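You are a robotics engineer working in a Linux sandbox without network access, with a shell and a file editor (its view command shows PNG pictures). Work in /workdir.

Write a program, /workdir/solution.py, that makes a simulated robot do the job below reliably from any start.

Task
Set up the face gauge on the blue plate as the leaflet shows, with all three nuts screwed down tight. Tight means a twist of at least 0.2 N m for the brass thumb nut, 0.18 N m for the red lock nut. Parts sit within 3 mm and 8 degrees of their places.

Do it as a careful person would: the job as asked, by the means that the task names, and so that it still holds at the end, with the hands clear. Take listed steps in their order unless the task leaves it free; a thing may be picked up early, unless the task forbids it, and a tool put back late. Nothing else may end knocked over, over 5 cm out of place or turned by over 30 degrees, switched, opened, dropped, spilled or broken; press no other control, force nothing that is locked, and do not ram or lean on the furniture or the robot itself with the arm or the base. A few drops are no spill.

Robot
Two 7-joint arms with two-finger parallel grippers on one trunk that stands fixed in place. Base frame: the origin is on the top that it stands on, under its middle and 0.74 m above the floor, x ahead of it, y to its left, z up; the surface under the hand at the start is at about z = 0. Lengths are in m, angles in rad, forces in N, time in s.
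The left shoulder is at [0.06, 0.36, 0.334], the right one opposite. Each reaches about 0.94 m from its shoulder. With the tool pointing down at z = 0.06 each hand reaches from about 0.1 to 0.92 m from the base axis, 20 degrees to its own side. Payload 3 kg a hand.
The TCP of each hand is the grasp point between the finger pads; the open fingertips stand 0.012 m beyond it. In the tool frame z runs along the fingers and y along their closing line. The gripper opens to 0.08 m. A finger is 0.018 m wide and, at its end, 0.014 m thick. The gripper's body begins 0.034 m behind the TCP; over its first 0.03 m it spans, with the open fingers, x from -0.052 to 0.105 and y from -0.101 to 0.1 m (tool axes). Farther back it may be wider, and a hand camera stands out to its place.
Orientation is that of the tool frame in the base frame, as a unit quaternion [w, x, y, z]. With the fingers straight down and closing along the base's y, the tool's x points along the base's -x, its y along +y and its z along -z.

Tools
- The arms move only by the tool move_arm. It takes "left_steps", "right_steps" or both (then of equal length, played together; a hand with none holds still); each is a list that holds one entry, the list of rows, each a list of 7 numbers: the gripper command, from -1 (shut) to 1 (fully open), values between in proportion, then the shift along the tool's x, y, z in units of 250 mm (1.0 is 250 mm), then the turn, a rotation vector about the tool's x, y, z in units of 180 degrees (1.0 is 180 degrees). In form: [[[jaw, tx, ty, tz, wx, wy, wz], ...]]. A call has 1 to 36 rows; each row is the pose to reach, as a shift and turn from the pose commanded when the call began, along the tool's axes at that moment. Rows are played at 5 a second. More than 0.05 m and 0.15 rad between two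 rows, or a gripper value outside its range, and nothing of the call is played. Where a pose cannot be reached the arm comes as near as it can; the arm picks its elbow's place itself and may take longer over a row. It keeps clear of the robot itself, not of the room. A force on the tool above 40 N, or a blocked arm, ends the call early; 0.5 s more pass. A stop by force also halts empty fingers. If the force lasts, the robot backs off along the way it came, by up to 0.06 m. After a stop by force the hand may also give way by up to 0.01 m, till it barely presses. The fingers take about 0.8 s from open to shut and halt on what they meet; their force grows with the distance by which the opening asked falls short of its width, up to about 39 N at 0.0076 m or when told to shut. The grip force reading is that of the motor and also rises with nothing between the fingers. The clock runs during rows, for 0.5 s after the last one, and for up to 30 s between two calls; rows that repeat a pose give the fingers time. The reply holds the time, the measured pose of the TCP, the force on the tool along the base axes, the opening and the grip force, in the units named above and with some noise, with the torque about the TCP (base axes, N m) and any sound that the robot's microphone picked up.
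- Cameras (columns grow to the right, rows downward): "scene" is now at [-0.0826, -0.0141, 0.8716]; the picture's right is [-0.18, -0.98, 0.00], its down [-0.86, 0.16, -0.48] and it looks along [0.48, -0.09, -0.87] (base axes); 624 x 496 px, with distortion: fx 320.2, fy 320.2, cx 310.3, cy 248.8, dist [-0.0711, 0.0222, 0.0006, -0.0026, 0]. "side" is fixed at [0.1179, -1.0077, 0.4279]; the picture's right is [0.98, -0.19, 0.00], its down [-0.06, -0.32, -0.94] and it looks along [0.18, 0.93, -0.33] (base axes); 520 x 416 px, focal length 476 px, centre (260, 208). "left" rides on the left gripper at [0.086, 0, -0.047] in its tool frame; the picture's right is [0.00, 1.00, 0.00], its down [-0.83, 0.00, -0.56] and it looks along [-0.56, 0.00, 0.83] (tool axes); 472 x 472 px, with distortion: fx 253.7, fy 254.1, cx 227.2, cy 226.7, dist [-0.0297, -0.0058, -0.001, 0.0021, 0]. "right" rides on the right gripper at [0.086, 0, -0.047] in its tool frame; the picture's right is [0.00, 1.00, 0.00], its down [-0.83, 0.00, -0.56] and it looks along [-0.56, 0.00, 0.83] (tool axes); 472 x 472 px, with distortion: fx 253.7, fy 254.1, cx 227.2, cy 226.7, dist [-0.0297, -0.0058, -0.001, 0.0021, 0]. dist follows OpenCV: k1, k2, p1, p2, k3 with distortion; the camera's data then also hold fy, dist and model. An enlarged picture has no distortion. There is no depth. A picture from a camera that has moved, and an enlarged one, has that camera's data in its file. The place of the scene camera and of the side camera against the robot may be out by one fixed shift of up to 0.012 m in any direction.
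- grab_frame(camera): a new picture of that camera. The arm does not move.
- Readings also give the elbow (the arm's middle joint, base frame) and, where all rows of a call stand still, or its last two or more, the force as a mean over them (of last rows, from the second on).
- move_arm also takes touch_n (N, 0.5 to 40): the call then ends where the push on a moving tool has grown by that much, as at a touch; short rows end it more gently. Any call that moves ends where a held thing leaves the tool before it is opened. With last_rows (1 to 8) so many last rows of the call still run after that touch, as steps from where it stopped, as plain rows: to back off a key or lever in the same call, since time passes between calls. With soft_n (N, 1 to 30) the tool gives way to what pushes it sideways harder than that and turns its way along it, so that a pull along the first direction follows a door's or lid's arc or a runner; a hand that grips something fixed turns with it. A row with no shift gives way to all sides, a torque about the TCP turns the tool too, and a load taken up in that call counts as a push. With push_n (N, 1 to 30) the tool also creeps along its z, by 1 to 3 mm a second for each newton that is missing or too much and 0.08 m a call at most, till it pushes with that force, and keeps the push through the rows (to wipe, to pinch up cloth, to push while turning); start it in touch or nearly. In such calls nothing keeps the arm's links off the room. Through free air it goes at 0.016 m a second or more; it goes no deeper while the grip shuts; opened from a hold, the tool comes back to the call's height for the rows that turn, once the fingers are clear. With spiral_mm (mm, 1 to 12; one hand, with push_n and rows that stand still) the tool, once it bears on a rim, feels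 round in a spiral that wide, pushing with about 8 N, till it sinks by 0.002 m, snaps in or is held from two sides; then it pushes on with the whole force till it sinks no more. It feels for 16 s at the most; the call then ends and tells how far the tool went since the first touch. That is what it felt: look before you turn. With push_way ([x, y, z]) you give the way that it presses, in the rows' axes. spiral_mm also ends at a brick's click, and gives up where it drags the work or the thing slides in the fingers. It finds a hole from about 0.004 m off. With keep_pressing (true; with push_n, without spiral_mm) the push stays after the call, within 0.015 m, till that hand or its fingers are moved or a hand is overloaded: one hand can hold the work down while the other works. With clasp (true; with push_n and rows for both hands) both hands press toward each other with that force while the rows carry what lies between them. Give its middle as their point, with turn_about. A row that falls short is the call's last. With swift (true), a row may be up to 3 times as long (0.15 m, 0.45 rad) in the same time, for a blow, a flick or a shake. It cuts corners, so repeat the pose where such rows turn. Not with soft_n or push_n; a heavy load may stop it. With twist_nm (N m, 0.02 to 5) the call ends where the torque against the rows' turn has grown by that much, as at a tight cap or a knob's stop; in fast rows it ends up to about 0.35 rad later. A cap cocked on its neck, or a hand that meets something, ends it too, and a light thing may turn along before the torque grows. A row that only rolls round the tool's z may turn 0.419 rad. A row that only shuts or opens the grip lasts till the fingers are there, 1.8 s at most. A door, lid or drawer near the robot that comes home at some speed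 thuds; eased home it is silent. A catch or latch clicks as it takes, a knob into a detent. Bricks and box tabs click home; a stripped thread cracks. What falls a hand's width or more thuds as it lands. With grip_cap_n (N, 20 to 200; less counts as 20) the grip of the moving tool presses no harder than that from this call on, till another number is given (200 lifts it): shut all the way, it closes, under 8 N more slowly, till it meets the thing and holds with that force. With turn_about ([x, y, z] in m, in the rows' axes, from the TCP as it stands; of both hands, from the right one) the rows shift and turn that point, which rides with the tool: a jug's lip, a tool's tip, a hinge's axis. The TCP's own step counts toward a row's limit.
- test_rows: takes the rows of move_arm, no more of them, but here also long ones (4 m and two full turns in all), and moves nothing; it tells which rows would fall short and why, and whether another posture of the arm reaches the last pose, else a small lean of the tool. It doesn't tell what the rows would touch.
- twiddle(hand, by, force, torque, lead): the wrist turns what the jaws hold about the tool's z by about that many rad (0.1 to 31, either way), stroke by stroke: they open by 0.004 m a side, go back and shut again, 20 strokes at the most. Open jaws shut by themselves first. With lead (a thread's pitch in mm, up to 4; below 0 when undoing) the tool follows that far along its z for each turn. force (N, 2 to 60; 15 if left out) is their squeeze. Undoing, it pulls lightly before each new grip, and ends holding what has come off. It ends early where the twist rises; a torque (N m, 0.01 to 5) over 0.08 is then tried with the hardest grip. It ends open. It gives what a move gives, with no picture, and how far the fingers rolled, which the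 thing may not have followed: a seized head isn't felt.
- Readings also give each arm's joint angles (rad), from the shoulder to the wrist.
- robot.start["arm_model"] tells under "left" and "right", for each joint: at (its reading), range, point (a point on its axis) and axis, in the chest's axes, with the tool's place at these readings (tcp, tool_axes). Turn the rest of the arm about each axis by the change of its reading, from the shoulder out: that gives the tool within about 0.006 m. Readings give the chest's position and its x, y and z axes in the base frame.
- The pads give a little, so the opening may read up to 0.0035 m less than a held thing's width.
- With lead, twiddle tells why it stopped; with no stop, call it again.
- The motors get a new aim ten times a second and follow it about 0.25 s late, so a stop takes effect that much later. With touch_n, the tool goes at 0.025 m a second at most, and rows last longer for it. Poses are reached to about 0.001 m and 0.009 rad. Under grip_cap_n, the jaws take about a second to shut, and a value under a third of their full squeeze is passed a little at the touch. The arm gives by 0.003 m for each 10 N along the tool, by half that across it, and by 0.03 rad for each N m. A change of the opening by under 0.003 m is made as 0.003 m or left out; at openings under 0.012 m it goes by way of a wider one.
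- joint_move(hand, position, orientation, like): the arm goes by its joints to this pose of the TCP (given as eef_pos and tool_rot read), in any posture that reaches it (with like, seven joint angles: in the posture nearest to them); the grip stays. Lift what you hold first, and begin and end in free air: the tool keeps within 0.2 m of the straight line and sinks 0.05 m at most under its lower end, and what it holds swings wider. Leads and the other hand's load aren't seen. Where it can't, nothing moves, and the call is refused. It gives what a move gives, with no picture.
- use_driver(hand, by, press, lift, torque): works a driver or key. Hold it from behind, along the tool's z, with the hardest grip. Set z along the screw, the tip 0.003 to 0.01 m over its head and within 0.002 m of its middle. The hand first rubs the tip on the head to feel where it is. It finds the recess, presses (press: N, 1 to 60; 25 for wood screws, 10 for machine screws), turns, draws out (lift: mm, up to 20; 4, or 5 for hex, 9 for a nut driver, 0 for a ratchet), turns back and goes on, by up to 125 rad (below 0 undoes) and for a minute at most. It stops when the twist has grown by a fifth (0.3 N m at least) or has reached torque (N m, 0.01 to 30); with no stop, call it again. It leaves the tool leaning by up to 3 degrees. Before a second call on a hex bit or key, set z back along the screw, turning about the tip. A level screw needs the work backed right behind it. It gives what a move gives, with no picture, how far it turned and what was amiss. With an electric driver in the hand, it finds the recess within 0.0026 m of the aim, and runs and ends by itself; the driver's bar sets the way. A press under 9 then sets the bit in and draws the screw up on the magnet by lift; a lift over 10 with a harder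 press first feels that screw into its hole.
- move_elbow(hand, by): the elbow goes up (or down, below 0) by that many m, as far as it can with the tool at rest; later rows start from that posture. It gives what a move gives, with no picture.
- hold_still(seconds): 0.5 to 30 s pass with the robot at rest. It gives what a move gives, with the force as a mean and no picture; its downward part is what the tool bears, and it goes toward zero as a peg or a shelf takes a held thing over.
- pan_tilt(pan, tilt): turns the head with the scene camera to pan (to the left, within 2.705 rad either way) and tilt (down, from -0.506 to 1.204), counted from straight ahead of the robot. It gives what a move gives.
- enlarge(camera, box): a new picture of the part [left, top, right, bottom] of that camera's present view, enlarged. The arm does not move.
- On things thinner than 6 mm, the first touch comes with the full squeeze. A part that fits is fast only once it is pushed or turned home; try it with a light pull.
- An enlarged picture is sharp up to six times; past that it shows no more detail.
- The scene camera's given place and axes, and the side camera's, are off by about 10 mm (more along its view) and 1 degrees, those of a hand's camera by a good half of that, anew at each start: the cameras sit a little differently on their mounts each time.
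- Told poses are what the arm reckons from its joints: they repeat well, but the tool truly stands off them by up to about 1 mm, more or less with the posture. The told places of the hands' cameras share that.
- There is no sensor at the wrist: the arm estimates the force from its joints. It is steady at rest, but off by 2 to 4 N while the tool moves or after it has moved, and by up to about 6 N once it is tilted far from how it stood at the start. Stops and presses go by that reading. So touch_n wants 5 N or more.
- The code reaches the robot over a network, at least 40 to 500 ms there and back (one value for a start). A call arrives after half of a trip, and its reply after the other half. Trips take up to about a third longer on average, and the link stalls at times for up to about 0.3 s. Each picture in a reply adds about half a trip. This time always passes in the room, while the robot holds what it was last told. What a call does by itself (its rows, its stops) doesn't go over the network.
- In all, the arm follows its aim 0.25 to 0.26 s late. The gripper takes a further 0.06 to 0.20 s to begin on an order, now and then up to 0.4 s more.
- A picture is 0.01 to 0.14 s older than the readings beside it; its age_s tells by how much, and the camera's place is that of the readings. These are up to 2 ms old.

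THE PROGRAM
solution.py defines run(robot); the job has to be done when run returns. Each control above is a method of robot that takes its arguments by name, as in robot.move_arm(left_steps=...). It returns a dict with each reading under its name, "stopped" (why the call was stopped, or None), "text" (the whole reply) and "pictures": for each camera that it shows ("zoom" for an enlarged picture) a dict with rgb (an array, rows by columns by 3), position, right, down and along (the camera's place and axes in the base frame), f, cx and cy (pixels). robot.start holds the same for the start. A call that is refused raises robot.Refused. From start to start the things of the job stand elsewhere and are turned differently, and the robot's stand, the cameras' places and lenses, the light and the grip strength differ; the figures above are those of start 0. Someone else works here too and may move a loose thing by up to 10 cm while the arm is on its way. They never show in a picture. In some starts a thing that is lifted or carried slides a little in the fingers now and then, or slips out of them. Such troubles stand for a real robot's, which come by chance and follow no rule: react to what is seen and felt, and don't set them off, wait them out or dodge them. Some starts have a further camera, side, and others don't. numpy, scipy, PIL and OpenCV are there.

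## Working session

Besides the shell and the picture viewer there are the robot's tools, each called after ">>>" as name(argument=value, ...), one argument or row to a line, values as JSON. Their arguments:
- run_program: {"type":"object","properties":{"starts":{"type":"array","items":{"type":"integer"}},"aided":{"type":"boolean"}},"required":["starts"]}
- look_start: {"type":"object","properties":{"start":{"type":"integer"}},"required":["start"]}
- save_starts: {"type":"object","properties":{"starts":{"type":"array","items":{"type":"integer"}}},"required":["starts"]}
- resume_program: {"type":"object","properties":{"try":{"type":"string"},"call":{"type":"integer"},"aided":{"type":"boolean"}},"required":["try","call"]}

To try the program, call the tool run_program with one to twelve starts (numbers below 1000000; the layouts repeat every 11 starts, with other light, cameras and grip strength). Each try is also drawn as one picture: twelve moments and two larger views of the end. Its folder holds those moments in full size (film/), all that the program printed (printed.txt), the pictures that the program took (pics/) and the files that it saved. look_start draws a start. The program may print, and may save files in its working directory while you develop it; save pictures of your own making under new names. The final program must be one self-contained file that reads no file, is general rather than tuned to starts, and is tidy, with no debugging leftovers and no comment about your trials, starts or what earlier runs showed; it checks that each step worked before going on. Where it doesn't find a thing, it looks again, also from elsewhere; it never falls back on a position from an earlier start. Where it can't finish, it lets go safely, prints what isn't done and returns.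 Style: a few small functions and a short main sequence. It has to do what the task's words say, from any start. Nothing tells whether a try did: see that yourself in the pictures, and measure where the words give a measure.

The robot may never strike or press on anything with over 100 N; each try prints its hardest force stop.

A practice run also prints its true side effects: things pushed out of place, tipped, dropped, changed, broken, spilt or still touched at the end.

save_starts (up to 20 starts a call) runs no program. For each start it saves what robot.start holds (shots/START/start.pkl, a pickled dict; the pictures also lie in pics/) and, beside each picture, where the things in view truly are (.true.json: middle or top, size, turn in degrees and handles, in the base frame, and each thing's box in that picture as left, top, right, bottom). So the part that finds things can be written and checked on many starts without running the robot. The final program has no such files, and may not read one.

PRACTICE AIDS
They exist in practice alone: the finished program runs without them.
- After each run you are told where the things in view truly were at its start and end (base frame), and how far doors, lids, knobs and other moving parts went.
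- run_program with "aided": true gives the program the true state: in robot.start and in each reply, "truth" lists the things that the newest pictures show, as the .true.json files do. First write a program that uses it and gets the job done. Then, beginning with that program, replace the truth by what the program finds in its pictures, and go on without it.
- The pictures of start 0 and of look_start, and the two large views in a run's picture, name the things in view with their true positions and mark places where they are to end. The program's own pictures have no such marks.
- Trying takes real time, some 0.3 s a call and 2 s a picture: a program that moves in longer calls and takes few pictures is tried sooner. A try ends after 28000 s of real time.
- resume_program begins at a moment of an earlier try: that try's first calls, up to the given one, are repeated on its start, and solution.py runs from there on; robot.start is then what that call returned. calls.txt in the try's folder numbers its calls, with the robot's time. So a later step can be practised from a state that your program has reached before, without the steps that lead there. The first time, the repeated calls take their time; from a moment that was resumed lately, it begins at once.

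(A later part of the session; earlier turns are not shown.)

```bash
cd /workdir && cat src/50_world.py src/55_grips.py
```

```text
# ---------------------------------------------------------------- keeping clear

class Obstacles:
    """The table, clouds of points on all that stands on it and on what the robot guards, and the balls of the other arm."""

    def __init__(self, solids, other=None):
        self.points, self.other = np.vstack([apply(T, shape.cloud) for shape, T in solids]), other
        guarded = np.vstack([apply(T, GUARDED[shape].cloud) for shape, T in solids if shape in GUARDED])
        self.clouds = [(cKDTree(self.points), 0.0), (cKDTree(guarded), GUARD)]

    def box_gaps(self, T, boxes, hand=True):
        """How near each of some boxes in the frame T comes to the table, to a thing and, for a hand, to the guard."""
        gaps = T[2, 3] + np.minimum(boxes[:, 0] * T[2, :3], boxes[:, 1] * T[2, :3]).sum(1)
        gaps[:2] += hand * 1.5 * MM
        middle, half = (boxes.max((0, 1)) + boxes.min((0, 1))) / 2, np.ptp(boxes, axis=(0, 1)) / 2
        for tree, guard in self.clouds[:1 + hand]:
            near = tree.query_ball_point(apply(T, middle), np.linalg.norm(half) + guard + 0.015, return_sorted=False)
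            near = apply(inverse(T), tree.data[near])
            gaps = np.minimum(gaps, box_distance(near[(np.abs(near - middle) < half + guard + 0.03).all(1)], boxes) - guard)
        return gaps

    def hand_gaps(self, arm, T):
        """The gaps round each part of an arm's hand at T, and round its load."""
        gaps = self.box_gaps(T, hand_boxes(max(arm.width, arm.jaws)))
        return np.r_[gaps, self.box_gaps(T @ arm.load.in_hand, arm.load.shape.boxes, hand=False)] if arm.load else gaps

    def arm_gaps(self, arm, joints, hands=True):
        """How near the arm comes to things, to the guard, to itself and to the other arm, for rows of postures."""
        balls, outer = arm.balls(joints), (ALL_LINKS >= 2) & (ALL_LINKS < 7)
        gaps = [(np.minimum(tree.query(balls[:, outer], distance_upper_bound=0.16)[0] - guard, balls[:, outer, 2]) - ALL_RADII[outer]).min(1)
                for tree, guard in self.clouds]
        gaps.append(ball_gaps(balls, ALL_LINKS >= 5, balls, ALL_LINKS < 2))
        if self.other is not None:
            gaps.append(ball_gaps(balls, ALL_LINKS < 7 + hands, self.other[None], ALL_LINKS == 7))
            gaps.append(ball_gaps(balls, ALL_LINKS <= 7, self.other[None], ALL_LINKS < 7))
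        return np.transpose(gaps)

    def path_clear(self, arm, start, end):
        """Whether arm, hand and load keep clear on the straight way between two postures."""
        span = np.abs(end - start).max()
        shares = np.linspace(0, 1, int(span / 0.06) + 3)[:, None]
        joints = start + shares * (end - start)
        tools = arm.frames(joints)[:, -1]
        line = tools[0, :3, 3] + shares * (tools[-1, :3, 3] - tools[0, :3, 3])
        if np.linalg.norm(tools[:, :3, 3] - line, axis=1).max() > 0.18 or tools[:, 2, 3].min() < line[:, 2].min() - 0.04:
            return False

        def needed(at_start, margin):
            """Close to its two ends the way may be narrow, and at first as narrow as it is."""
            leaving = np.minimum(at_start - MM, 2 * MM) + 0.08 * span * shares
            return np.minimum(leaving, np.minimum(margin, 2 * MM + 0.08 * span * (1 - shares)))

        gaps = self.arm_gaps(arm, joints)
        if (gaps < needed(gaps[0], 0.015)).any():
            return False
        least = needed(self.hand_gaps(arm, tools[0]), 0.025)
        return all((self.hand_gaps(arm, tools[i]) > least[i]).all() for i in np.argsort(np.abs(shares[:, 0] - 0.5)))

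    def posture(self, arm, *poses, hands=True, near=None):
        """Cost and first posture of the easiest clear way through tool poses that follow each other closely."""
        options = arm.postures(poses[-1])
        if not len(options):
            return None
        gaps = self.arm_gaps(arm, options, hands).min(1)
        costs = arm.strain(options) + 400 * np.square(np.maximum(0.06 - gaps, 0))
        if near is not None:
            costs += 0.1 * np.square(options - near).sum(1)
        for i in [i for i in np.argsort(costs) if gaps[i] > 0.005][:32:4]:
            joints = options[i]
            for T in poses[-2::-1]:
                joints = arm.follow(joints, T)
                if joints is None or self.arm_gaps(arm, joints, hands).min() < 0.005:
                    break
            else:
                return costs[i], joints
        return None


def ball_gaps(balls, chosen, others, others_chosen):
    """For rows of balls, the least gap beyond the guard's between those chosen from two sets."""
    spans = np.linalg.norm(balls[:, chosen, None] - others[:, None, others_chosen], axis=-1)
    return (spans - ALL_RADII[chosen, None] - ALL_RADII[others_chosen]).min((1, 2)) - GUARD


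def waypoints(arm, obstacles, goal):
    """Postures that may help on the way to a goal: above its two ends and between them, and out in the open."""
    between = [arm.joints + share * (goal - arm.joints) for share in (0, 0.35, 0.65, 1)]
    wishes = [(shift(z=lift) @ arm.frames(joints)[0, -1], joints) for joints in between for lift in (0.05, 0.12, 0.22)]
    wishes += [(shift(x, arm.side * y, 0.36) @ turn(-arm.side * yaw * Z) @ DOWN, None)
               for x, y, yaw in itertools.product((0.3, 0.42), (0.1, 0.4), (0, 100 * DEG))]
    return [found[1] for found in (obstacles.posture(arm, T, near=near) for T, near in wishes) if found]


def detours(arm, obstacles, goal):
    """Clear postures scattered round the two ends of a way and its middle."""
    centres = arm.joints + np.repeat((0, 0, 0.5, 1), 50)[:, None] * (goal - arm.joints)
    joints = RANDOM.permutation(centres + RANDOM.normal(size=centres.shape) * RANDOM.uniform(0.05, 0.5, (len(centres), 1)))
    joints = joints[(arm.slack(joints).min(1) > 0.1) & (obstacles.arm_gaps(arm, joints).min(1) > 0.015)]
    clear = (posture for posture in joints if obstacles.hand_gaps(arm, arm.frames(posture)[0, -1]).min() > 0.02)
    return list(itertools.islice(clear, 24))


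def shortest_chain(arm, obstacles, nodes, refused):
    """The shortest clear chain of postures from the first of the nodes to the last, or None."""
    steps = np.array(nodes) - np.array(nodes)[:, None]
    lengths, passed = np.linalg.norm(steps, axis=-1) + 0.5, set()
    for posture in refused:
        lengths[0, unit(steps[0]) @ unit(posture - nodes[0]) > 0.9] = np.inf
    for _ in range(250):
        total, before = dijkstra(lengths, indices=0, return_predecessors=True)
        if not np.isfinite(total[-1]):
            break
        chain = [len(nodes) - 1]
        while chain[0]:
            chain.insert(0, before[chain[0]])
        for leg in zip(chain, chain[1:]):
            if leg not in passed and not obstacles.path_clear(arm, nodes[leg[0]], nodes[leg[1]]):
                lengths[leg] = np.inf
                break
            passed.add(leg)
        else:
            return [nodes[i] for i in chain[1:]]
    return None


def route(arm, obstacles, goal, refused):
    """A clear chain of postures to the goal that does not set out toward one that the robot has refused; or None."""
    if min(obstacles.arm_gaps(arm, goal).min(), obstacles.hand_gaps(arm, arm.frames(goal)[0, -1]).min()) < 2 * MM:
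        return None
    chain = shortest_chain(arm, obstacles, [arm.joints, goal], refused)
    helps = [] if chain else waypoints(arm, obstacles, goal)
    for attempt in range(3):
        if not chain:
            more = detours(arm, obstacles, goal) if attempt else []
            chain = shortest_chain(arm, obstacles, [arm.joints, *helps, *more, goal], refused)
    return chain


def travel(arm, obstacles, goal):
    """Takes the arm through free air to a posture; tells whether it got there."""
    refused = []
    for _ in range(10):
        chain = route(arm, obstacles, goal, refused)
        if chain is None:
            log(arm.name, "no route", arm.joints, goal)  # DEBUG
            return False
        for joints in chain:
            if not arm.jump(joints):
                refused.append(joints)
                break
            refused = []
        else:
            return True
    return False


# ---------------------------------------------------------------- grips

Grip = collections.namedtuple("Grip", "tool width cost")
# Where a kind may be pinched, in mm: a frame whose y is the closing line, the width there, the x and z ranges
# of the faces that the pads meet, and the x and z values at which the pads may be set on them.
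ACROSS, FLATWISE = np.eye(4), turn(math.pi / 2 * X)
PINCHES = {
    "button": [(ACROSS, 12.06, (0, 0), (0, 11.2), [0], [-5, 6, 8, 10]), (ACROSS, 7.9, (0, 0), (-10.7, 0), [0], [-9.5, -5.5])],
    "pilot": [(ACROSS, 24.46, (0, 0), (0, 31.4), [0], [1, 8, 16, 22, 28])],
    "ring": [(ACROSS, 52.1, (0, 0), (0.7, 14.5), [0], [6.5, 9])]
            + [(shift(x=x * MM), 51.4, (0, 0), (7, 14.5), [1.8 * x], [9, 11]) for x in (-4.5, 4.5)],
    "sleeve": [(ACROSS, 18.04, (0, 0), (0, 27.4), [0], [3, 10, 16, 19, 23])],
    "brass nut": [(ACROSS, 26.2, (0, 0), (4.7, 14.2), [0], [6, 9, 10, 12])],
    "red nut": [(ACROSS, 25.2, (0, 0), (4.7, 14.2), [0], [6, 9, 10, 12])],
    "clamp": [(ACROSS, 21.7, (-28.8, 14.3), (0, 11), [-20, -8, 4, 12], [5, 6, 9]),
              (shift(z=5.5 * MM) @ FLATWISE, 11, (-28.8, 14.3), (-10.8, 10.8), [-22, 6], [0]),
              (shift(x=1.05 * MM) @ turn(math.pi / 2 * Z), 59.7, (-5.9, 5.9), (0, 4.3), [0], [6])],
    "column": [(ACROSS, 19.6, (-9.8, 9.8), (0, 58.2), [0], [10, 29, 48, 52])],
    "dial": [(pose(DIAL_HEAD) @ turn(math.pi / 2 * Z), 15.75, (-14, 14), (-14, 14), [-6, 0, 6], [0, 6]),
             (ACROSS, 23.4, (-67, 13.9), (0, 13.9), [-35, -22, -10], [4, 7])]}


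@functools.cache
def grips(kind):
    """The ways to hold a kind, as tool poses in its frame, with a cost that is low for a firm hold."""
    found = []
    for frame, width, xs, zs, at_x, at_z in PINCHES[kind.name]:
        face = apply(frame, block(np.linspace(*xs, 1 + 20 * (xs[0] < xs[1])), [0], np.linspace(*zs, 41)))
        depths = (7.5, 2) if kind.name in ("pilot", "sleeve", "dial") else (7.5,)
        flips = (0, math.pi) if kind.order == 1 else (0,)
        for x, z, pitch, flip, aside, depth in itertools.product(at_x, at_z, [*range(-165, 181, 15), -23, 23], flips, (0, -4, 4), depths):
            G = frame @ shift(x * MM, 0, z * MM) @ turn(pitch * DEG * Y) @ DOWN @ turn(flip * Z) @ shift(aside * MM, 0, -depth * MM)
            held = apply(inverse(G), face)
            held = held[(np.abs(held[:, 0]) < 8.5 * MM) & (np.abs(held[:, 2] - 2.5 * MM) < 9 * MM)]
            spread = math.sqrt(held.var(0).sum()) if len(held) else 0
            if spread > 0.9 * MM and box_distance(apply(inverse(G), kind.shape.cloud), hand_boxes((width + 7) * MM)[2:]).min() > 3 * MM:
                if box_distance(apply(inverse(G), kind.shape.cloud), hand_boxes((width + 0.6) * MM)[:2]).min() > 0:
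                    lever = np.linalg.norm(apply(G, held.mean(0)) - kind.shape.middle)
                    found.append(Grip(G, width * MM, 4 * MM / spread + (held[:, 0].mean() / (4 * MM)) ** 2 + (lever / 0.03) ** 2))
    return sorted(found, key=lambda grip: grip.cost)


def symmetries(kind):
    return np.array([turn(2 * math.pi * i / kind.order * Z) for i in range(kind.order)])


Hold = collections.namedtuple("Hold", "cost arm grip tool joints play station", defaults=[None] * 4)
LOOK_BACK, LIFT, TWIDDLE_PLAY = 0.08, 0.07, 12 * MM


def way_up(thing, covers):
    """The shifts that lift a thing: straight up, or slanting away from what hangs over it or stands close by."""
    ways = [np.vstack([0 * Z, 0.02 * Z + np.outer(np.linspace(0, LIFT - 0.01, 5), unit(Z + slant))])
            for slant in (0 * Z, *circle(400, 0, sides=8), *circle(900, 0, sides=8))]
    guards = [(GUARDED[shape], T) for shape, T in covers if shape in GUARDED]

    def room(T):
        apart = min(shape.distance(apply(inverse(place) @ T, [thing.shape.middle]))[0] for shape, place in guards)
        return min(0.012, clearance(thing.shape, T, covers)) + 0.1 * min(0.08, apart)

    return max(ways, key=lambda way: min(room(pose(step) @ thing.pose) for step in way[2:]))


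class Station:
    """A place where a part is to be taken or left, in any of some poses, and the holds that work there."""

    def __init__(self, bench, thing, poses, depth=0.0, taking=False, turning=False, costs=0.0):
        self.thing, self.poses, self.taking, self.turning, self.costs = thing, np.array(poses), taking, turning, costs
        self.covers, self.spot = bench.solids(thing), apply(poses[0], thing.shape.middle)
        self.rise = way_up(thing, self.covers) if taking else np.outer(np.linspace(0, depth + LIFT, 6), Z)
        self.obstacles = {arm: bench.room(arm, self.spot, thing) for arm in bench.arms}
        self.barred, self.reaches, self.fits = bench.barred, {}, {}

    def way(self, T, empty):
        """Tool poses on the way to or from T, the farthest first: along the fingers when empty, else upward."""
        if empty:
            return [T @ shift(z=-back) for back in (LOOK_BACK, 0.05, 0.03, 0.015, 0)]
        return [pose(step) @ T for step in self.rise[::-1]]

    def tilts(self, grip):
        """For each pose, the cost of the tool's lean; infinite where the hand would be in the table."""
        tools = self.poses @ grip.tool
        lowest = (tools[:, 2, :3] @ hand_corners(grip.width).T).min(1) + tools[:, 2, 3]
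        leans, off_axis = np.arccos(np.clip(-tools[:, 2, 2], -1, 1)), np.square(grip.tool[:2, 3] / (2.5 * MM)).sum()
        costs = self.costs + np.square(leans / 0.5) + self.turning * off_axis
        return np.where((lowest > 0.6 * MM) & (leans < (0.1 if self.turning else 1.6)), costs, np.inf)

    def squeeze(self, T, width):
        """The cost of the narrow gaps round a hand at T and on its way, and how much wider the jaws may open."""
        key = (T.tobytes(), width)
        if key not in self.fits:
            options = [(self.narrowness(T, width, TWIDDLE_PLAY if self.turning else 8 * MM), 8 * MM)]
            if options[0][0] > 1 and not self.turning:
                options.append((self.narrowness(T, width, 4.5 * MM) + 1, 4.5 * MM))
            self.fits[key] = min(options)
        return self.fits[key]

    def narrowness(self, T, width, play):
        boxes = hand_boxes(width + play)
        boxes[0, 0, 1], boxes[1, 1, 1] = width / 2, -width / 2
        wanted, least = (np.where(np.arange(len(boxes)) < 2, *pair) * MM for pair in ((3, 9), (0.8, 2)))
        poses = self.way(T, self.taking)[::-1] + (self.way(T, not self.taking)[:-1] if T[2, 2] > -0.99 or self.rise[-1, :2].any() else [])
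        poses += [T @ turn(a * DEG * Z) for a in range(15, 360, 15) if self.turning]
        gaps, obstacles = wanted, next(iter(self.obstacles.values()))
        for place in poses:
            gaps = np.minimum(gaps, obstacles.box_gaps(place, boxes))
            if (gaps < least).any():
                return np.inf
        shortfall = np.square(1 - gaps / wanted)
        return 4 * shortfall[:2].max() + 6 * shortfall[2:].max()

    def reach(self, arm, T):
        """Cost and first posture of an arm's way to T, or None; poses that are much the same share one answer."""
        key = (arm, tuple((T[:3, 3] / 0.015).round()), tuple((T[:3, :3] / 0.05).round().ravel()))
        if key not in self.reaches:
            way = self.way(T, self.taking)
            found = self.obstacles[arm].posture(arm, way[0], way[2], T)
            if found:
                cost, joints = found
                cost += 0.04 * np.square(joints - arm.joints).sum() + self.turning * joints[6] ** 2
                cost += 1.5 * sum(arm is hold.arm and gap(T, hold.tool)[0] < 0.05 for hold in self.barred)
                if T[2, 2] > -0.99:
                    cost += 5 * (not self.obstacles[arm].posture(arm, self.way(T, not self.taking)[0], T, near=joints))
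                if self.taking:
                    points = apply(self.thing.pose, self.thing.shape.cloud[::5])
                    cost += 4 * (1 - unhidden(points, (way[0] @ LENS)[:3, 3], self.covers).mean())
                found = cost, joints
            self.reaches[key] = found
        return self.reaches[key]

    def hold(self, arm, grip, limit=np.inf):
        """The best hold with this arm and grip, or None if none costs less than the limit."""
        best, tilts = None, self.tilts(grip)
        for i in np.argsort(tilts):
            if tilts[i] >= limit:
                break
            T = self.poses[i] @ grip.tool
            if any(arm is hold.arm and np.less(gap(T, hold.tool), (0.01, 0.35)).all() for hold in self.barred):
                continue
            narrow, play = self.squeeze(T, grip.width)
            found = self.reach(arm, T) if tilts[i] + narrow < limit else None
            if found and tilts[i] + narrow + found[0] < limit:
                limit = tilts[i] + narrow + found[0]
                best = Hold(limit, arm, grip, T, found[1], play, self)
        return best


# ---------------------------------------------------------------- choosing holds

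# A search ends once no grip that is left could be better than the best so far by more than this.
GOOD_ENOUGH, TOO_COSTLY = 3.0, 40.0


def ranked(kind, *stations):
    """The grips that the table allows at all these stations, each with the least that it can cost, the best first."""
    options = [(grip.cost + sum(station.tilts(grip).min() for station in stations), grip) for grip in grips(kind)]
    return sorted((option for option in options if option[0] < TOO_COSTLY), key=lambda option: option[0])


def one_handed(arms, kind, *stations, limit=TOO_COSTLY):
    """Cost and first hold of the best grip that works at each of the stations in turn, or None."""
    best = None
    for least, grip in ranked(kind, *stations):
        if least + GOOD_ENOUGH > limit:
            break
        for arm in arms:
            cost, holds = least, []
            for station in stations:
                cost -= station.tilts(grip).min()
                holds.append(station.hold(arm, grip, limit - cost))
                if holds[-1] is None:
                    break
                cost += holds[-1].cost
            else:
                limit, best = cost, (cost, holds[0])
    return best


@functools.lru_cache(maxsize=64)
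def hand_frame(width):
    """Points on the edges of a hand that closes on that width, and its boxes drawn out along its way back."""
    boxes = hand_boxes(width + 5 * MM)
    boxes[0, 0, 1], boxes[1, 1, 1] = width / 2, -width / 2
    points = [along(a, b, 4 * MM if i < 6 else 0.01) for i, corners in enumerate(box_corners(boxes))
              for a, b in itertools.combinations(corners, 2) if (a != b).sum() == 1]
    corners = box_corners(boxes).reshape(-1, 3)
    boxes[:, 0, 2] -= LOOK_BACK
    return np.vstack([corners] + points), boxes


def crowding(first, second):
    """The cost of how close two hands come that hold the same part, on their ways in and out."""
    shortfall = 0.0
    for one, other in ((first, second), (second, first)):
        points, boxes = apply(inverse(other.tool) @ one.tool, hand_frame(one.width)[0]), hand_frame(other.width)[1]
        if box_distance(points[:16], boxes[:2]).min() < 0.9 * MM:
            return np.inf
        gaps = box_distance(points, boxes)
        if gaps[:6].min() < 0.9 * MM or gaps[6:].min() < 4 * MM:
            return np.inf
        shortfall = max(shortfall, 1 - gaps[:6].min() / (3 * MM), 1 - gaps[6:].min() / (15 * MM))
    return 5 * shortfall ** 2


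def takeovers(kind, grip):
    """A grip as it may be set on the part from each of its like sides."""
    return [grip._replace(tool=S @ grip.tool) for S in symmetries(kind)[::max(1, kind.order // 4)]]


def two_handed(bench, kind, gives, holds_for, target, limit=TOO_COSTLY):
    """Cost, first hold and second grip of the best way to the target with a hand-over, or None.

    gives are ranked grips for the first hand; holds_for gives the holds that one of them allows."""
    takes, best = ranked(kind, target), None
    first, second = functools.cache(lambda i: holds_for(gives[i][1])), functools.cache(lambda arm, j: target.hold(arm, takes[j][1]))
    sums = np.add.outer([least for least, _ in gives], [least for least, _ in takes])
    for i, j in zip(*np.unravel_index(np.argsort(sums, None)[:30000], sums.shape)):
        if sums[i, j] + 2 * GOOD_ENOUGH > limit:
            break
        give = gives[i][1]
        options = [(crowding(give, take), take) for take in takeovers(kind, takes[j][1]) if give.tool[:3, 2] @ take.tool[:3, 2] < 0.3]
        crowded, take = min(options, key=lambda option: option[0], default=(np.inf, None))
        for hold in first(i) if sums[i, j] + crowded + GOOD_ENOUGH < limit else ():
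            leave = second(bench.other(hold.arm), j)
            if leave and give.cost + hold.cost + crowded + take.cost + leave.cost < limit:
                limit = give.cost + hold.cost + crowded + take.cost + leave.cost
                best = limit, hold, take
    return best


def meetings(bench, giver, give, take):
    """Where two hands can meet over the bench: (cost, the part's pose, the giver's posture), the best first."""
    taker, found = bench.other(giver), []
    room = Obstacles(bench.solids())
    across = swing(give.tool[:3, 2] - take.tool[:3, 2], -giver.side * Y)
    for roll, yaw, slope in itertools.product(range(0, 360, 30), (0, -35, 35), (0, -35, 35)):
        R = turn(yaw * DEG * Z) @ turn(slope * DEG * X) @ turn(roll * DEG * Y) @ across
        if max((R @ grip.tool)[2, 2] for grip in (give, take)) > 0.3:
            continue
        for place in ((0.3, 0, 0.22), (0.38, 0, 0.32)):
            T = pose(place) @ R @ pose(-give.tool[:3, 3])
            ways = [(arm, [T @ grip.tool @ shift(z=-LOOK_BACK), T @ grip.tool]) for arm, grip in ((giver, give), (taker, take))]
            postures = [room.posture(arm, *way[::-1] if arm is giver else way) for arm, way in ways]
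            if all(postures) and min(room.box_gaps(tool, hand_boxes(0.04)).min() for _, way in ways for tool in way) > 0.025:
                found.append((postures[0][0] + postures[1][0] + 10 * place[2], T, postures[0][1]))
    return sorted(found, key=lambda meeting: meeting[0])
```

```bash
cd /workdir; ps aux | grep mock | head; cat dev/exp3.py; cat dev/harness.py; grep -n "twiddle" -A32 dev/mock.py | sed -n 1,70p
```

```text
agent     5808  0.0  0.0   4320  2648 ?        S    03:37   0:00 grep mock

def run(robot):
    import resource, traceback
    try:
        if "STATE" in globals():
            bench, steps = resumed(robot); LAST['bench'] = bench
        else:
            bench = Bench(count_calls(robot)); steps = leaflet_steps(); LAST['bench'] = bench
            get_bearings(bench); save_state(bench, steps, "bearings")
        for step in steps:
            for seat in step:
                if not seat.thing:
                    install(bench, seat); save_state(bench, steps, seat.kind.name)
        log("DONE")
    except Exception:
        log("FAILED", traceback.format_exc())
    clear_away(bench)
    log("MEM", resource.getrusage(0).ru_maxrss // 1024)


def count_calls(robot, first=0):
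    class Counting:
        calls = first
        def __getattr__(self, name):
            value = getattr(robot, name)
            if name in ("start", "Refused"): return value
            def call(**k):
                reply = value(**k)
                Counting.calls += 1
                LAST.update({k: v for k, v in reply.items() if k != 'pictures' and v is not None})
                return reply
            return call
    return Counting()

def save_state(bench, steps, tag):
    state = dict(plate=bench.plate, head=bench.head_mount, mounts=[a.mount for a in bench.arms], leaflet=bench.fixtures.get(LEAFLET), jaws=[a.jaws for a in bench.arms],
                 things=[(t.kind.name, t.pose, t.seated) for t in bench.things], seats=[[bench.things.index(s.thing) if s.thing in bench.things else None for s in step] for step in steps],
                 start={k: bench.robot.start[k] for k in ("arm_model", "chest position")}, calls=bench.robot.calls,
                 lens={a.name: {k: v for k, v in bench.robot.start["pictures"][a.name].items() if k in ("f", "cx", "cy")} for a in bench.arms})
    pickle.dump(state, open(f"state_{bench.robot.calls}.pkl", "wb")); log("STATE", tag, bench.robot.calls)

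def resumed(robot):
    import base64
    s = pickle.loads(base64.b64decode(STATE))
    robot.start.update(s["start"]); robot.start["pictures"] = {k: {**v, "rgb": np.zeros((472, 472, 3), np.uint8)} for k, v in s["lens"].items()}
    bench = Bench(count_calls(robot, s["calls"])); steps = leaflet_steps()
    del bench.fixtures[UNSEEN_PARTS], bench.fixtures[UNSEEN_LEAFLET]
    bench.plate, bench.head_mount = s["plate"], s["head"]; bench.fixtures[PLATE] = bench.fixtures[LABEL] = [s["plate"]]; bench.fixtures[LEAFLET] = s["leaflet"]
    for a, m, j in zip(bench.arms, s["mounts"], s["jaws"]): a.mount, a.jaws = m, j
    for name, T, seated in s["things"]:
        bench.things.append(Thing(KINDS[name], T)); bench.things[-1].seated = seated
    for step, ids in zip(steps, s["seats"]):
        for seat, i in zip(step, ids): seat.thing = None if i is None else bench.things[i]
    return bench, steps
93:    def twiddle(s,hand,**k):
94-        a=s.arms[hand]; a.width=0.039
95-        for b in s.bodies: b.held.pop(a,None)
96-        return s.reply('torque asked for')
97-    def hold_still(s,**k): return s.reply()
98-    def pan_tilt(s,**k): return s.reply()
99-class Blind:
100-    number=0; camera='scene'; pose=np.eye(4); told=np.eye(4)
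101-    def __init__(s,at=None): s.at=at; s.balls=[]
102-    def reduced(s,f): return s
103-    def scale(s,p): return 1
104-def look(arm,points,border=0): arm.read(arm.robot.hold_still()); return Blind(np.reshape(points,(-1,3)).mean(0))
105-Arm.look=look
106-fit=lambda views,shape,T,*a,**k:T; support=lambda *a,**k:1.0
107-find_plate=lambda view:M.plate; find_leaflet=lambda view:M.leaflet; sight_plate=lambda v,p:(1,M.plate); solve_mounts=lambda s,p:(M.plate,{'left':np.eye(4),'right':np.eye(4)})
108-def bench_picture(bench):
109-    for arm in bench.arms: bench.park(arm)
110-    M.calls['head']+=1; return Blind()
111-def calibrate(bench,plate,real=calibrate):
112-    def named(arm,points,border=0): v=look(arm,points); v.camera=arm.name; return v
113-    Arm.look=named; real(bench,plate); Arm.look=look
114-def body_of(thing,within):
115-    return min((b for b in M.bodies if b.kind is thing.kind and not b.held and not b.seated and np.linalg.norm(b.middle()-thing.middle())<within),key=lambda b:np.linalg.norm(b.middle()-thing.middle()),default=None)
116-def survey(bench,view,passes):
117-    sees=lambda p:view.at is None or np.linalg.norm((p-view.at)[:2])<0.12
118-    for t in bench.loose():
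119-        if sees(t.middle()) and not body_of(t,0.005): bench.things.remove(t)
120-    for b in M.bodies:
121-        if sees(b.middle()) and not b.held and not b.seated and bench.missing(b.kind) and not any(body_of(t,0.005) is b for t in bench.loose()):
122-            bench.things.append(Thing(b.kind,shift(*M.rng.normal(size=2)*0.0007)@b.pose))
123-def inspect(bench,arm,thing):
124-    b=body_of(thing,0.015)
125-    if not b: raise Lost(thing,thing.middle(),f'the {thing.kind.name} is not where it was seen')
```

```bash
cd /workdir && export OMP_NUM_THREADS=1 && sed -n 126,200p dev/mock.py; (timeout 300 python dev/mock.py -v 6 > /tmp/m6.txt 2>&1; tail -40 /tmp/m6.txt | cut -c1-220); cat /tmp/mock0.txt | tail -8
```

```text
    thing.pose,thing.examined=thing.kind.nearest(b.pose,thing.pose),True
def measure_load(bench,arm):
    arm.read(M.hold_still()); b=next(b for b in M.bodies if M.arms[arm.name] in b.held); arm.load.in_hand=b.kind.nearest(b.held[M.arms[arm.name]],arm.load.in_hand)
sight_seat=lambda bench,arm,seat:seat_pose(bench,seat)
def height_in_seat(bench,arm,thing,seat):
    P=seat_pose(bench,seat); b=next((b for b in M.bodies if b.kind is thing.kind and not b.held and gap(b.kind.nearest(b.pose,P),P)[0]<0.003),None)
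    if b: b.seated=True; thing.pose=b.pose=P; return 0.0
for n in A.n:
    M=Mock(n,A.s); t0=time.process_time(); bench=Bench(M); seats=[seat for step in leaflet_steps() for seat in step]; events=[]; times=[]
    out=print
    def print(*a): events.append(a[0]) if len(a)==1 else None; A.v and out(*a)
    real_over=hand_over
    def hand_over(*a): events.append('hand-over '+a[1].load.kind.name); real_over(*a)
    try:
        get_bearings(bench); times.append(round(time.process_time()-t0))
        for i,seat in enumerate(seats):
            if i<A.f:
                t=bench.loose(seat.kind)[0]; b=body_of(t,0.01); t.pose=b.pose=seat_pose(bench,seat); t.seated=b.seated=True; seat.thing=t; continue
            t1=time.process_time(); install(bench,seat); times.append(round(time.process_time()-t1))
        result='OK'
    except Exception: result='FAILED '+traceback.format_exc()[-700:]
    clear_away(bench); print=out; hand_over=real_over
    squash=lambda L:[f'{k}*{len(g)}' if len(g)>1 else g[0] for k,g in ((k,list(g)) for k,g in itertools.groupby(L,key=lambda x:x[:14]))]
    hits=[g[0]+f' *{len(g)}' for g in (list(g) for k,g in itertools.groupby(M.notes,key=lambda x:x[:14]))]
    print(f'L{n} s{A.s}',result,round(time.process_time()-t0),'s',times,dict(M.calls),'\n   ',squash(events),'\n   ',hits[:25],flush=True)
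    ['hand-over button', 'hand-over pilot'] 
    []
L5 s0 OK 265 s [2, 10, 9, 11, 106, 5, 9, 8, 1, 1, 15, 23, 2, 3, 60] {'move': 192, 'joint': 78, 'head': 1} 
    [] 
    ['short left [ 0.295 -0.01   0.127] *1', 'laid red nut [ 0.19  -0.24   0.008] 0.2 *2']
L4 s0 OK 224 s [2, 7, 8, 11, 16, 7, 29, 10, 2, 8, 18, 17, 3, 66, 22] {'move': 199, 'joint': 72, 'head': 1} 
    ['hand-over button'] 
    ['short right [ 0.225 -0.027  0.085] *1', 'laid clamp [ 0.28  -0.3    0.006] 0.2 *1', 'laid dial [ 0.37  -0.27   0.015] 0.2 *1']
```

```bash
cd /workdir && export OMP_NUM_THREADS=1 && pkill -f dev/mock.py; (timeout 240 python -u dev/mock.py -v 6 > /tmp/m6.txt 2>&1 &) ; (python -u dev/mock.py 7 8 9 > /tmp/mock0.txt 2>&1 &); sleep 242; tail -50 /tmp/m6.txt | cut -c1-220
```

```text
direct 6.5573
hold button [0.3369, 0.193, 0.012] right tcp [-4.0, 0.0, 15.5] z [0.0, 0.0, -1.0] x [-1.0, 0.0, -0.0] w 12 c 3.0 3.4865 0.0045
direct None
relay None
direct None
relay None
direct 3.0801
hold button [0.4304, 0.1638, 0.012] left tcp [-0.0, 0.0, 13.5] z [0.0, 0.0, -1.0] x [-1.0, 0.0, -0.0] w 12 c 1.6 0.165 0.008
direct 2.7604
in None [-0.0, -0.0, -0.0, 0.0, 0.0, 0.0]
closed left 10.8342 of 12.06 0 [0, 0, 0]
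deliver 0.3126 tcp [-0.0, -0.0, 13.5] z [0.0, -0.0, -1.0] x [-0.5, 0.9, -0.0] w 12 c 0.0
lowered False [0.0, 0.0, -0.3] [0, 0, 0]
direct None
relay None
direct 3.2141
hold button [0.5332, 0.2702, 0.012] left tcp [-0.0, 0.0, 13.5] z [0.0, 0.0, -1.0] x [-1.0, 0.0, -0.0] w 12 c 1.6 0.0218 0.008
direct 3.2251
in None [0.0, 0.0, 0.0, -0.0, -0.0, 0.0]
closed left 10.8342 of 12.06 0 [0, 0, 0]
deliver 0.7917 tcp [-0.0, 0.0, 13.5] z [0.0, -0.0, -1.0] x [-1.0, 0.3, -0.0] w 12 c 0.0
lowered False [0.0, 0.0, -0.3] [0, 0, 0]
direct None
relay None
shift aside column
hold column [0.2777, 0.2848, 0.0557] right tcp [-5.3, 0.0, 57.3] z [0.71, 0.0, -0.71] x [-0.7, 0.0, -0.7] w 20 c 1.1 5.7858 0.008
in None [-0.0, 0.0, 0.0, -0.0, 0.0, 0.0]
closed right 18.4 of 19.6 0 [0, 0, 0]
lowered False [0.0, 0.0, -0.3] [0, 0, 0]
```

```bash
cd /workdir && export OMP_NUM_THREADS=1 && cat dev/t50.py; sed -n 1,60p dev/mock.py; ls shots | tr '\n' ' '
```

```text
# python dev/t50.py LAYOUT KIND [index]: best margins for taking a thing
exec(open('/workdir/dev/tools.py').read()); load_src(); OFFLINE=False
class R: pass
def make(n):
    r=R(); r.start=pickle.load(open(f'shots/{n}/start.pkl','rb')); L=pickle.load(open(f'dev/lay_{n}.pkl','rb')); b=Bench(r)
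    for a in b.arms: a.joints=PARKED
    del b.fixtures[UNSEEN_PARTS],b.fixtures[UNSEEN_LEAFLET]; b.plate=L['plate']; b.fixtures[PLATE]=b.fixtures[LABEL]=[b.plate]; b.fixtures[LEAFLET]=[L['leaflet']]
    b.things=[Thing(KINDS[k],T) for k,T,*_ in L['things']]; return b
if __name__=='__main__':
    b=make(int(sys.argv[1])); kind=KINDS[sys.argv[2]]; th=b.loose(kind)[int(sys.argv[3]) if len(sys.argv)>3 else 0]; print(th.middle())
    st=own_station(b,th); rows=[]
    for g in grips(kind):
        for i,t in enumerate(st.tilts(g)):
            if not np.isfinite(t): continue
            T=st.poses[i]@g.tool
            for a in b.arms:
                ob=st.obstacles[a]; hg=ob.box_gaps(T,hand_boxes(g.width+0.008))[2:].min(); J=a.postures(T)
                if len(J) and hg>-0.02:
                    ag=ob.arm_gaps(a,J); k=ag.min(1).argmax(); rows.append((min(hg,ag[k].min()),a.name,round(math.acos(-T[2,2])/DEG),T[:3,2].round(1),T[:3,0].round(1),round(hg*1000),(ag[k]*1000).round(),J[k].round(2),st.squeeze(T,g.width)[0],st.reach(a,T) is not None))
    for name in ('left','right'):
        for lo,hi in ((0,5),(5,20),(20,35),(35,90)):
            for r in sorted((r for r in rows if r[1]==name and lo<=r[2]<hi),key=lambda r:-r[0])[:1]: print(round(r[0]*1000),*r[1:])
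# python dev/mock.py [-v] [-t TROUBLE] [-s SEED] LAYOUT...   kinematic stand-in for the robot with true-state vision
exec(open('/workdir/dev/tools.py').read()); load_src()
import argparse, traceback
ap=argparse.ArgumentParser(); ap.add_argument('-v',action='store_true'); ap.add_argument('-t',type=float,default=0); ap.add_argument('-s',type=int,default=0); ap.add_argument('-f',type=int,default=0); ap.add_argument('n',type=int,nargs='+'); A=ap.parse_args()
OFFLINE=A.v
class Body:
    def __init__(s,kind,T): s.kind,s.shape,s.pose,s.held,s.seated=kind,kind.shape,T,{},False
    def middle(s): return apply(s.pose,s.shape.middle)
class Mock:
    class Refused(Exception): pass
    def __init__(s,n,seed):
        s.rng=np.random.default_rng(seed*100+n); s.start=pickle.load(open(f'shots/{n}/start.pkl','rb')); L=pickle.load(open(f'dev/lay_{n}.pkl','rb'))
        s.plate,s.leaflet=L['plate'],L['leaflet']; s.bodies=[Body(KINDS[k],T) for k,T,*_ in L['things']]
        if n==5:
            s.bodies=[b for b in s.bodies if b.kind.name!='pilot']+[Body(KINDS['pilot'],shift(0.089,0.002,0.0154))]
        s.arms={a:Arm(s,a) for a in ('left','right')}; s.t=0; s.calls=collections.Counter(); s.notes=[]; s.turns=0
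        s.fixed=[(MAST,np.eye(4)),(PLATE,s.plate),(LEAFLET,s.leaflet)]+[(FOOT,a.foot) for a in s.arms.values()]
        for a in s.arms.values(): a.tool=a.frames(a.joints)[0,-1]
    def note(s,*a):
        s.notes.append(' '.join(map(str,a))); log('MOCK',*a)
    def reply(s,stopped=None):
        r={'stopped':stopped,'text':'every row','t':s.t}
        for n,a in s.arms.items():
            *xyz,w=Rotation.from_matrix(a.tool[:3,:3]).as_quat()
            r.update({f'{n}_eef_pos':a.tool[:3,3].copy(),f'{n}_tool_rot':[w,*xyz],f'{n}_joint angles':a.joints.copy(),f'{n}_width':a.width,f'{n}_contact_force':[0,0,0],f'{n}_grasp_force':0})
        return r
    def solids(s,*without): return s.fixed+[(b.shape,b.pose) for b in s.bodies if not b.held and b not in without]
    def other(s,a): return next(o for o in s.arms.values() if o is not a)
    def guard(s,a,J):
        o=s.other(a); ob=Obstacles(s.fixed,o.balls(o.joints)[0]); g=ob.arm_gaps(a,J,hands=False)[:,1:4].min(1)
        ob.clouds=[ob.clouds[1]]*2
        return np.minimum(g,[ob.box_gaps(shift(z=0)@T,hand_boxes(a.width)).min() if T[2,3]>0.03 or 1 else 1 for T in a.frames(J)[:,-1]])
    def put(s,a,j,T,ob):
        a.joints,a.tool=j,T
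        g=min(ob.box_gaps(T,hand_boxes(a.width+0.002),hand=False).min(),ob.arm_gaps(a,j)[0,0])
        if g<-0.0012: s.note('HAND HIT',a.name,T[:3,3].round(3),round(g*1000,1))
        for b in s.bodies:
            if a in b.held:
                b.pose=T@b.held[a]; c=clearance(b.shape,b.pose,s.solids())
                if c<-0.002 and not s.near_seat(b): s.note('LOAD HIT',b.kind.name,b.middle().round(3),round(c*1000,1))
    def near_seat(s,b): return any(np.linalg.norm((seat.pose(s.plate,s.plate@shift(0.077))[:2,3]-b.pose[:2,3]))<0.002 for st in leaflet_steps() for seat in st if seat.kind is b.kind) or b.kind.name in('button','pilot','column') and b.pose[2,3]<0.045
    def scatter(s,b,at,spread):
        for i in range(300):
            up=b.kind.rests[s.rng.integers(len(b.kind.rests))]; p=at[:2]+s.rng.normal(size=2)*spread*(1+i/30)
            lv=PLATE_TOP if PLATE.distance(apply(inverse(s.plate),[[*p,0.02]]))[0]<-0.008 else 0
            T=b.kind.lying(up,s.rng.uniform(0,6.3),lv); T=shift(*(p-apply(T,b.shape.middle)[:2]))@T
            if on_bench(T[:3,3]) and clearance(b.shape,shift(z=0.001)@T,s.solids(b))>0.0005: b.pose=T; return
    def trouble(s,a):
        for b in s.bodies:
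            if list(b.held)==[a] and b.pose[2,3]>0.08 and s.rng.random()<0.04*A.t:
                b.held={}; a.width=0; s.scatter(b,b.middle(),0.03); s.note('slip',b.kind.name,b.middle().round(3),b.pose[2,:3].round(1))
        if not any(b.held for b in s.bodies) and s.rng.random()<0.01*A.t:
            free=[b for b in s.bodies if not b.seated and b.kind.name in PINCHES and b.pose[2,3]<0.0215 and np.linalg.norm(b.middle()-a.tool[:3,3])>0.07]
            if free:
                b=min(free,key=lambda b:np.linalg.norm(b.middle()-a.tool[:3,3])); s.scatter(b,b.middle(),0.04); s.note('moved',b.kind.name,b.middle().round(3))
    def joint_move(s,hand,position,orientation,like):
        s.calls['joint']+=1; a=s.arms[hand]; J=np.linspace(a.joints,like,int(np.abs(like-a.joints).max()/0.05)+2); g=s.guard(a,J)
        if g.min()<min(g[0],0)-0.003: s.note('refused',hand,round(g.min(),3)); raise s.Refused('no way')
        ob=Obstacles(s.solids())
        for j in J[1:]: s.put(a,j,a.frames(j)[0,-1],ob)
0 1 10 1000 11 12 2 22 3 33 4 5 54321 6 7 8 9 
```

```bash
cd /workdir && export OMP_NUM_THREADS=1 && for i in 0 1 2; do python dev/t50.py 6 button $i; done; head -30 /tmp/m6.txt | cut -c1-200
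```

```text
[0.53365523 0.26975298 0.01199969]
35 left 0 [-0.  0. -1.] [-0.5  0.9  0. ] 35 [ 73. 118. 253. 925. 510.] [ 2.13 -0.98 -2.07  2.29 -1.35  0.84 -0.03] 0.0 True
34 left 15 [-0.1  0.2 -1. ] [-0.5  0.9  0.3] 34 [ 36. 115. 279. 887. 502.] [-0.84  0.92  1.05  2.21 -1.23  1.08 -0.03] 0.0 True
33 left 23 [-0.3 -0.3 -0.9] [-0.7 -0.6  0.4] 33 [105. 109. 288. 912. 489.] [ 2.6  -0.62 -2.53  2.24 -0.1   0.67  0.87] 0.0 True
22 left 45 [-0.4 -0.6 -0.7] [-0.4 -0.6  0.7] 22 [ 79.  79. 316. 918. 484.] [-0.37  0.65  0.35  2.1   0.52  0.97  0.57] 0.0 True
35 right 0 [-0.  0. -1.] [-0.5  0.9  0. ] 35 [ 73. 118. 403. 422. 151.] [-2.04 -1.27  2.79  0.86  0.39  1.07  1.87] 0.0 True
34 right 15 [-0.1  0.2 -1. ] [-0.5  0.9  0.3] 34 [ 36. 115. 400. 441. 181.] [ 1.03  1.18 -0.24  1.03  0.58  0.91  1.67] 0.0 True
14 right 23 [-0.1  0.4 -0.9] [-0.2  0.9  0.4] 21 [ 14. 109. 396. 443. 164.] [ 1.27  1.21 -0.61  1.16  1.2   0.89  1.62] inf True
-1 right 45 [ 0.7  0.2 -0.7] [0.7 0.2 0.7] -1 [ 37.  76. 384. 461. 166.] [ 1.21  1.08 -0.36  1.39 -1.02  0.32 -1.33] inf True
[0.42895311 0.16408573 0.01199972]
26 left 0 [-0. -0. -1.] [-1.  -0.2  0. ] 26 [ 85. 118. 194. 772. 383.] [ 0.49  0.36 -0.    2.62  0.01  0.17  0.72] 0.0 True
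26 left 15 [-0.2  0.1 -1. ] [-0.9  0.3  0.3] 26 [ 50. 113. 238. 690. 286.] [ 1.22  0.53 -0.66  2.41  0.65  0.68 -0.28] 0.0 True
26 left 23 [-0.4  0.1 -0.9] [-0.9  0.3  0.4] 26 [ 38. 109. 249. 708. 321.] [-2.17 -0.48  2.68  2.35  0.42  0.81 -0.13] 0.0 True
6 left 45 [ 0.3 -0.6 -0.7] [ 0.3 -0.6  0.7] 6 [ 44.  79. 153. 859. 482.] [-0.5   0.55  0.78  2.53  2.44  0.38 -0.23] 0.6597836086629408 True
26 right 0 [-0. -0. -1.] [-1.  -0.2  0. ] 26 [ 85. 118. 349. 499. 145.] [ 1.13  0.76 -0.18  1.81  0.22  0.6   0.57] 0.0 True
26 right 15 [-0.2  0.1 -1. ] [-0.9  0.3  0.3] 26 [ 50. 113. 361. 475. 159.] [-1.9  -0.84  2.75  1.68  0.71  0.89  0.72] 0.0 True
26 right 23 [-0.4  0.1 -0.9] [-0.9  0.3  0.4] 26 [ 38. 109. 368. 469. 156.] [ 1.4   0.96 -0.65  1.61  1.02  1.16  0.57] 0.0 True
6 right 45 [ 0.3 -0.6 -0.7] [ 0.3 -0.6  0.7] 6 [ 44.  79. 389. 385.  93.] [ 1.    1.02  0.19  1.31 -0.77  1.44 -0.58] 0.6597836086629408 True
Still running in the background as job /tmp/bash_jobs.1000/b39b627e518f (pid 5890).
```

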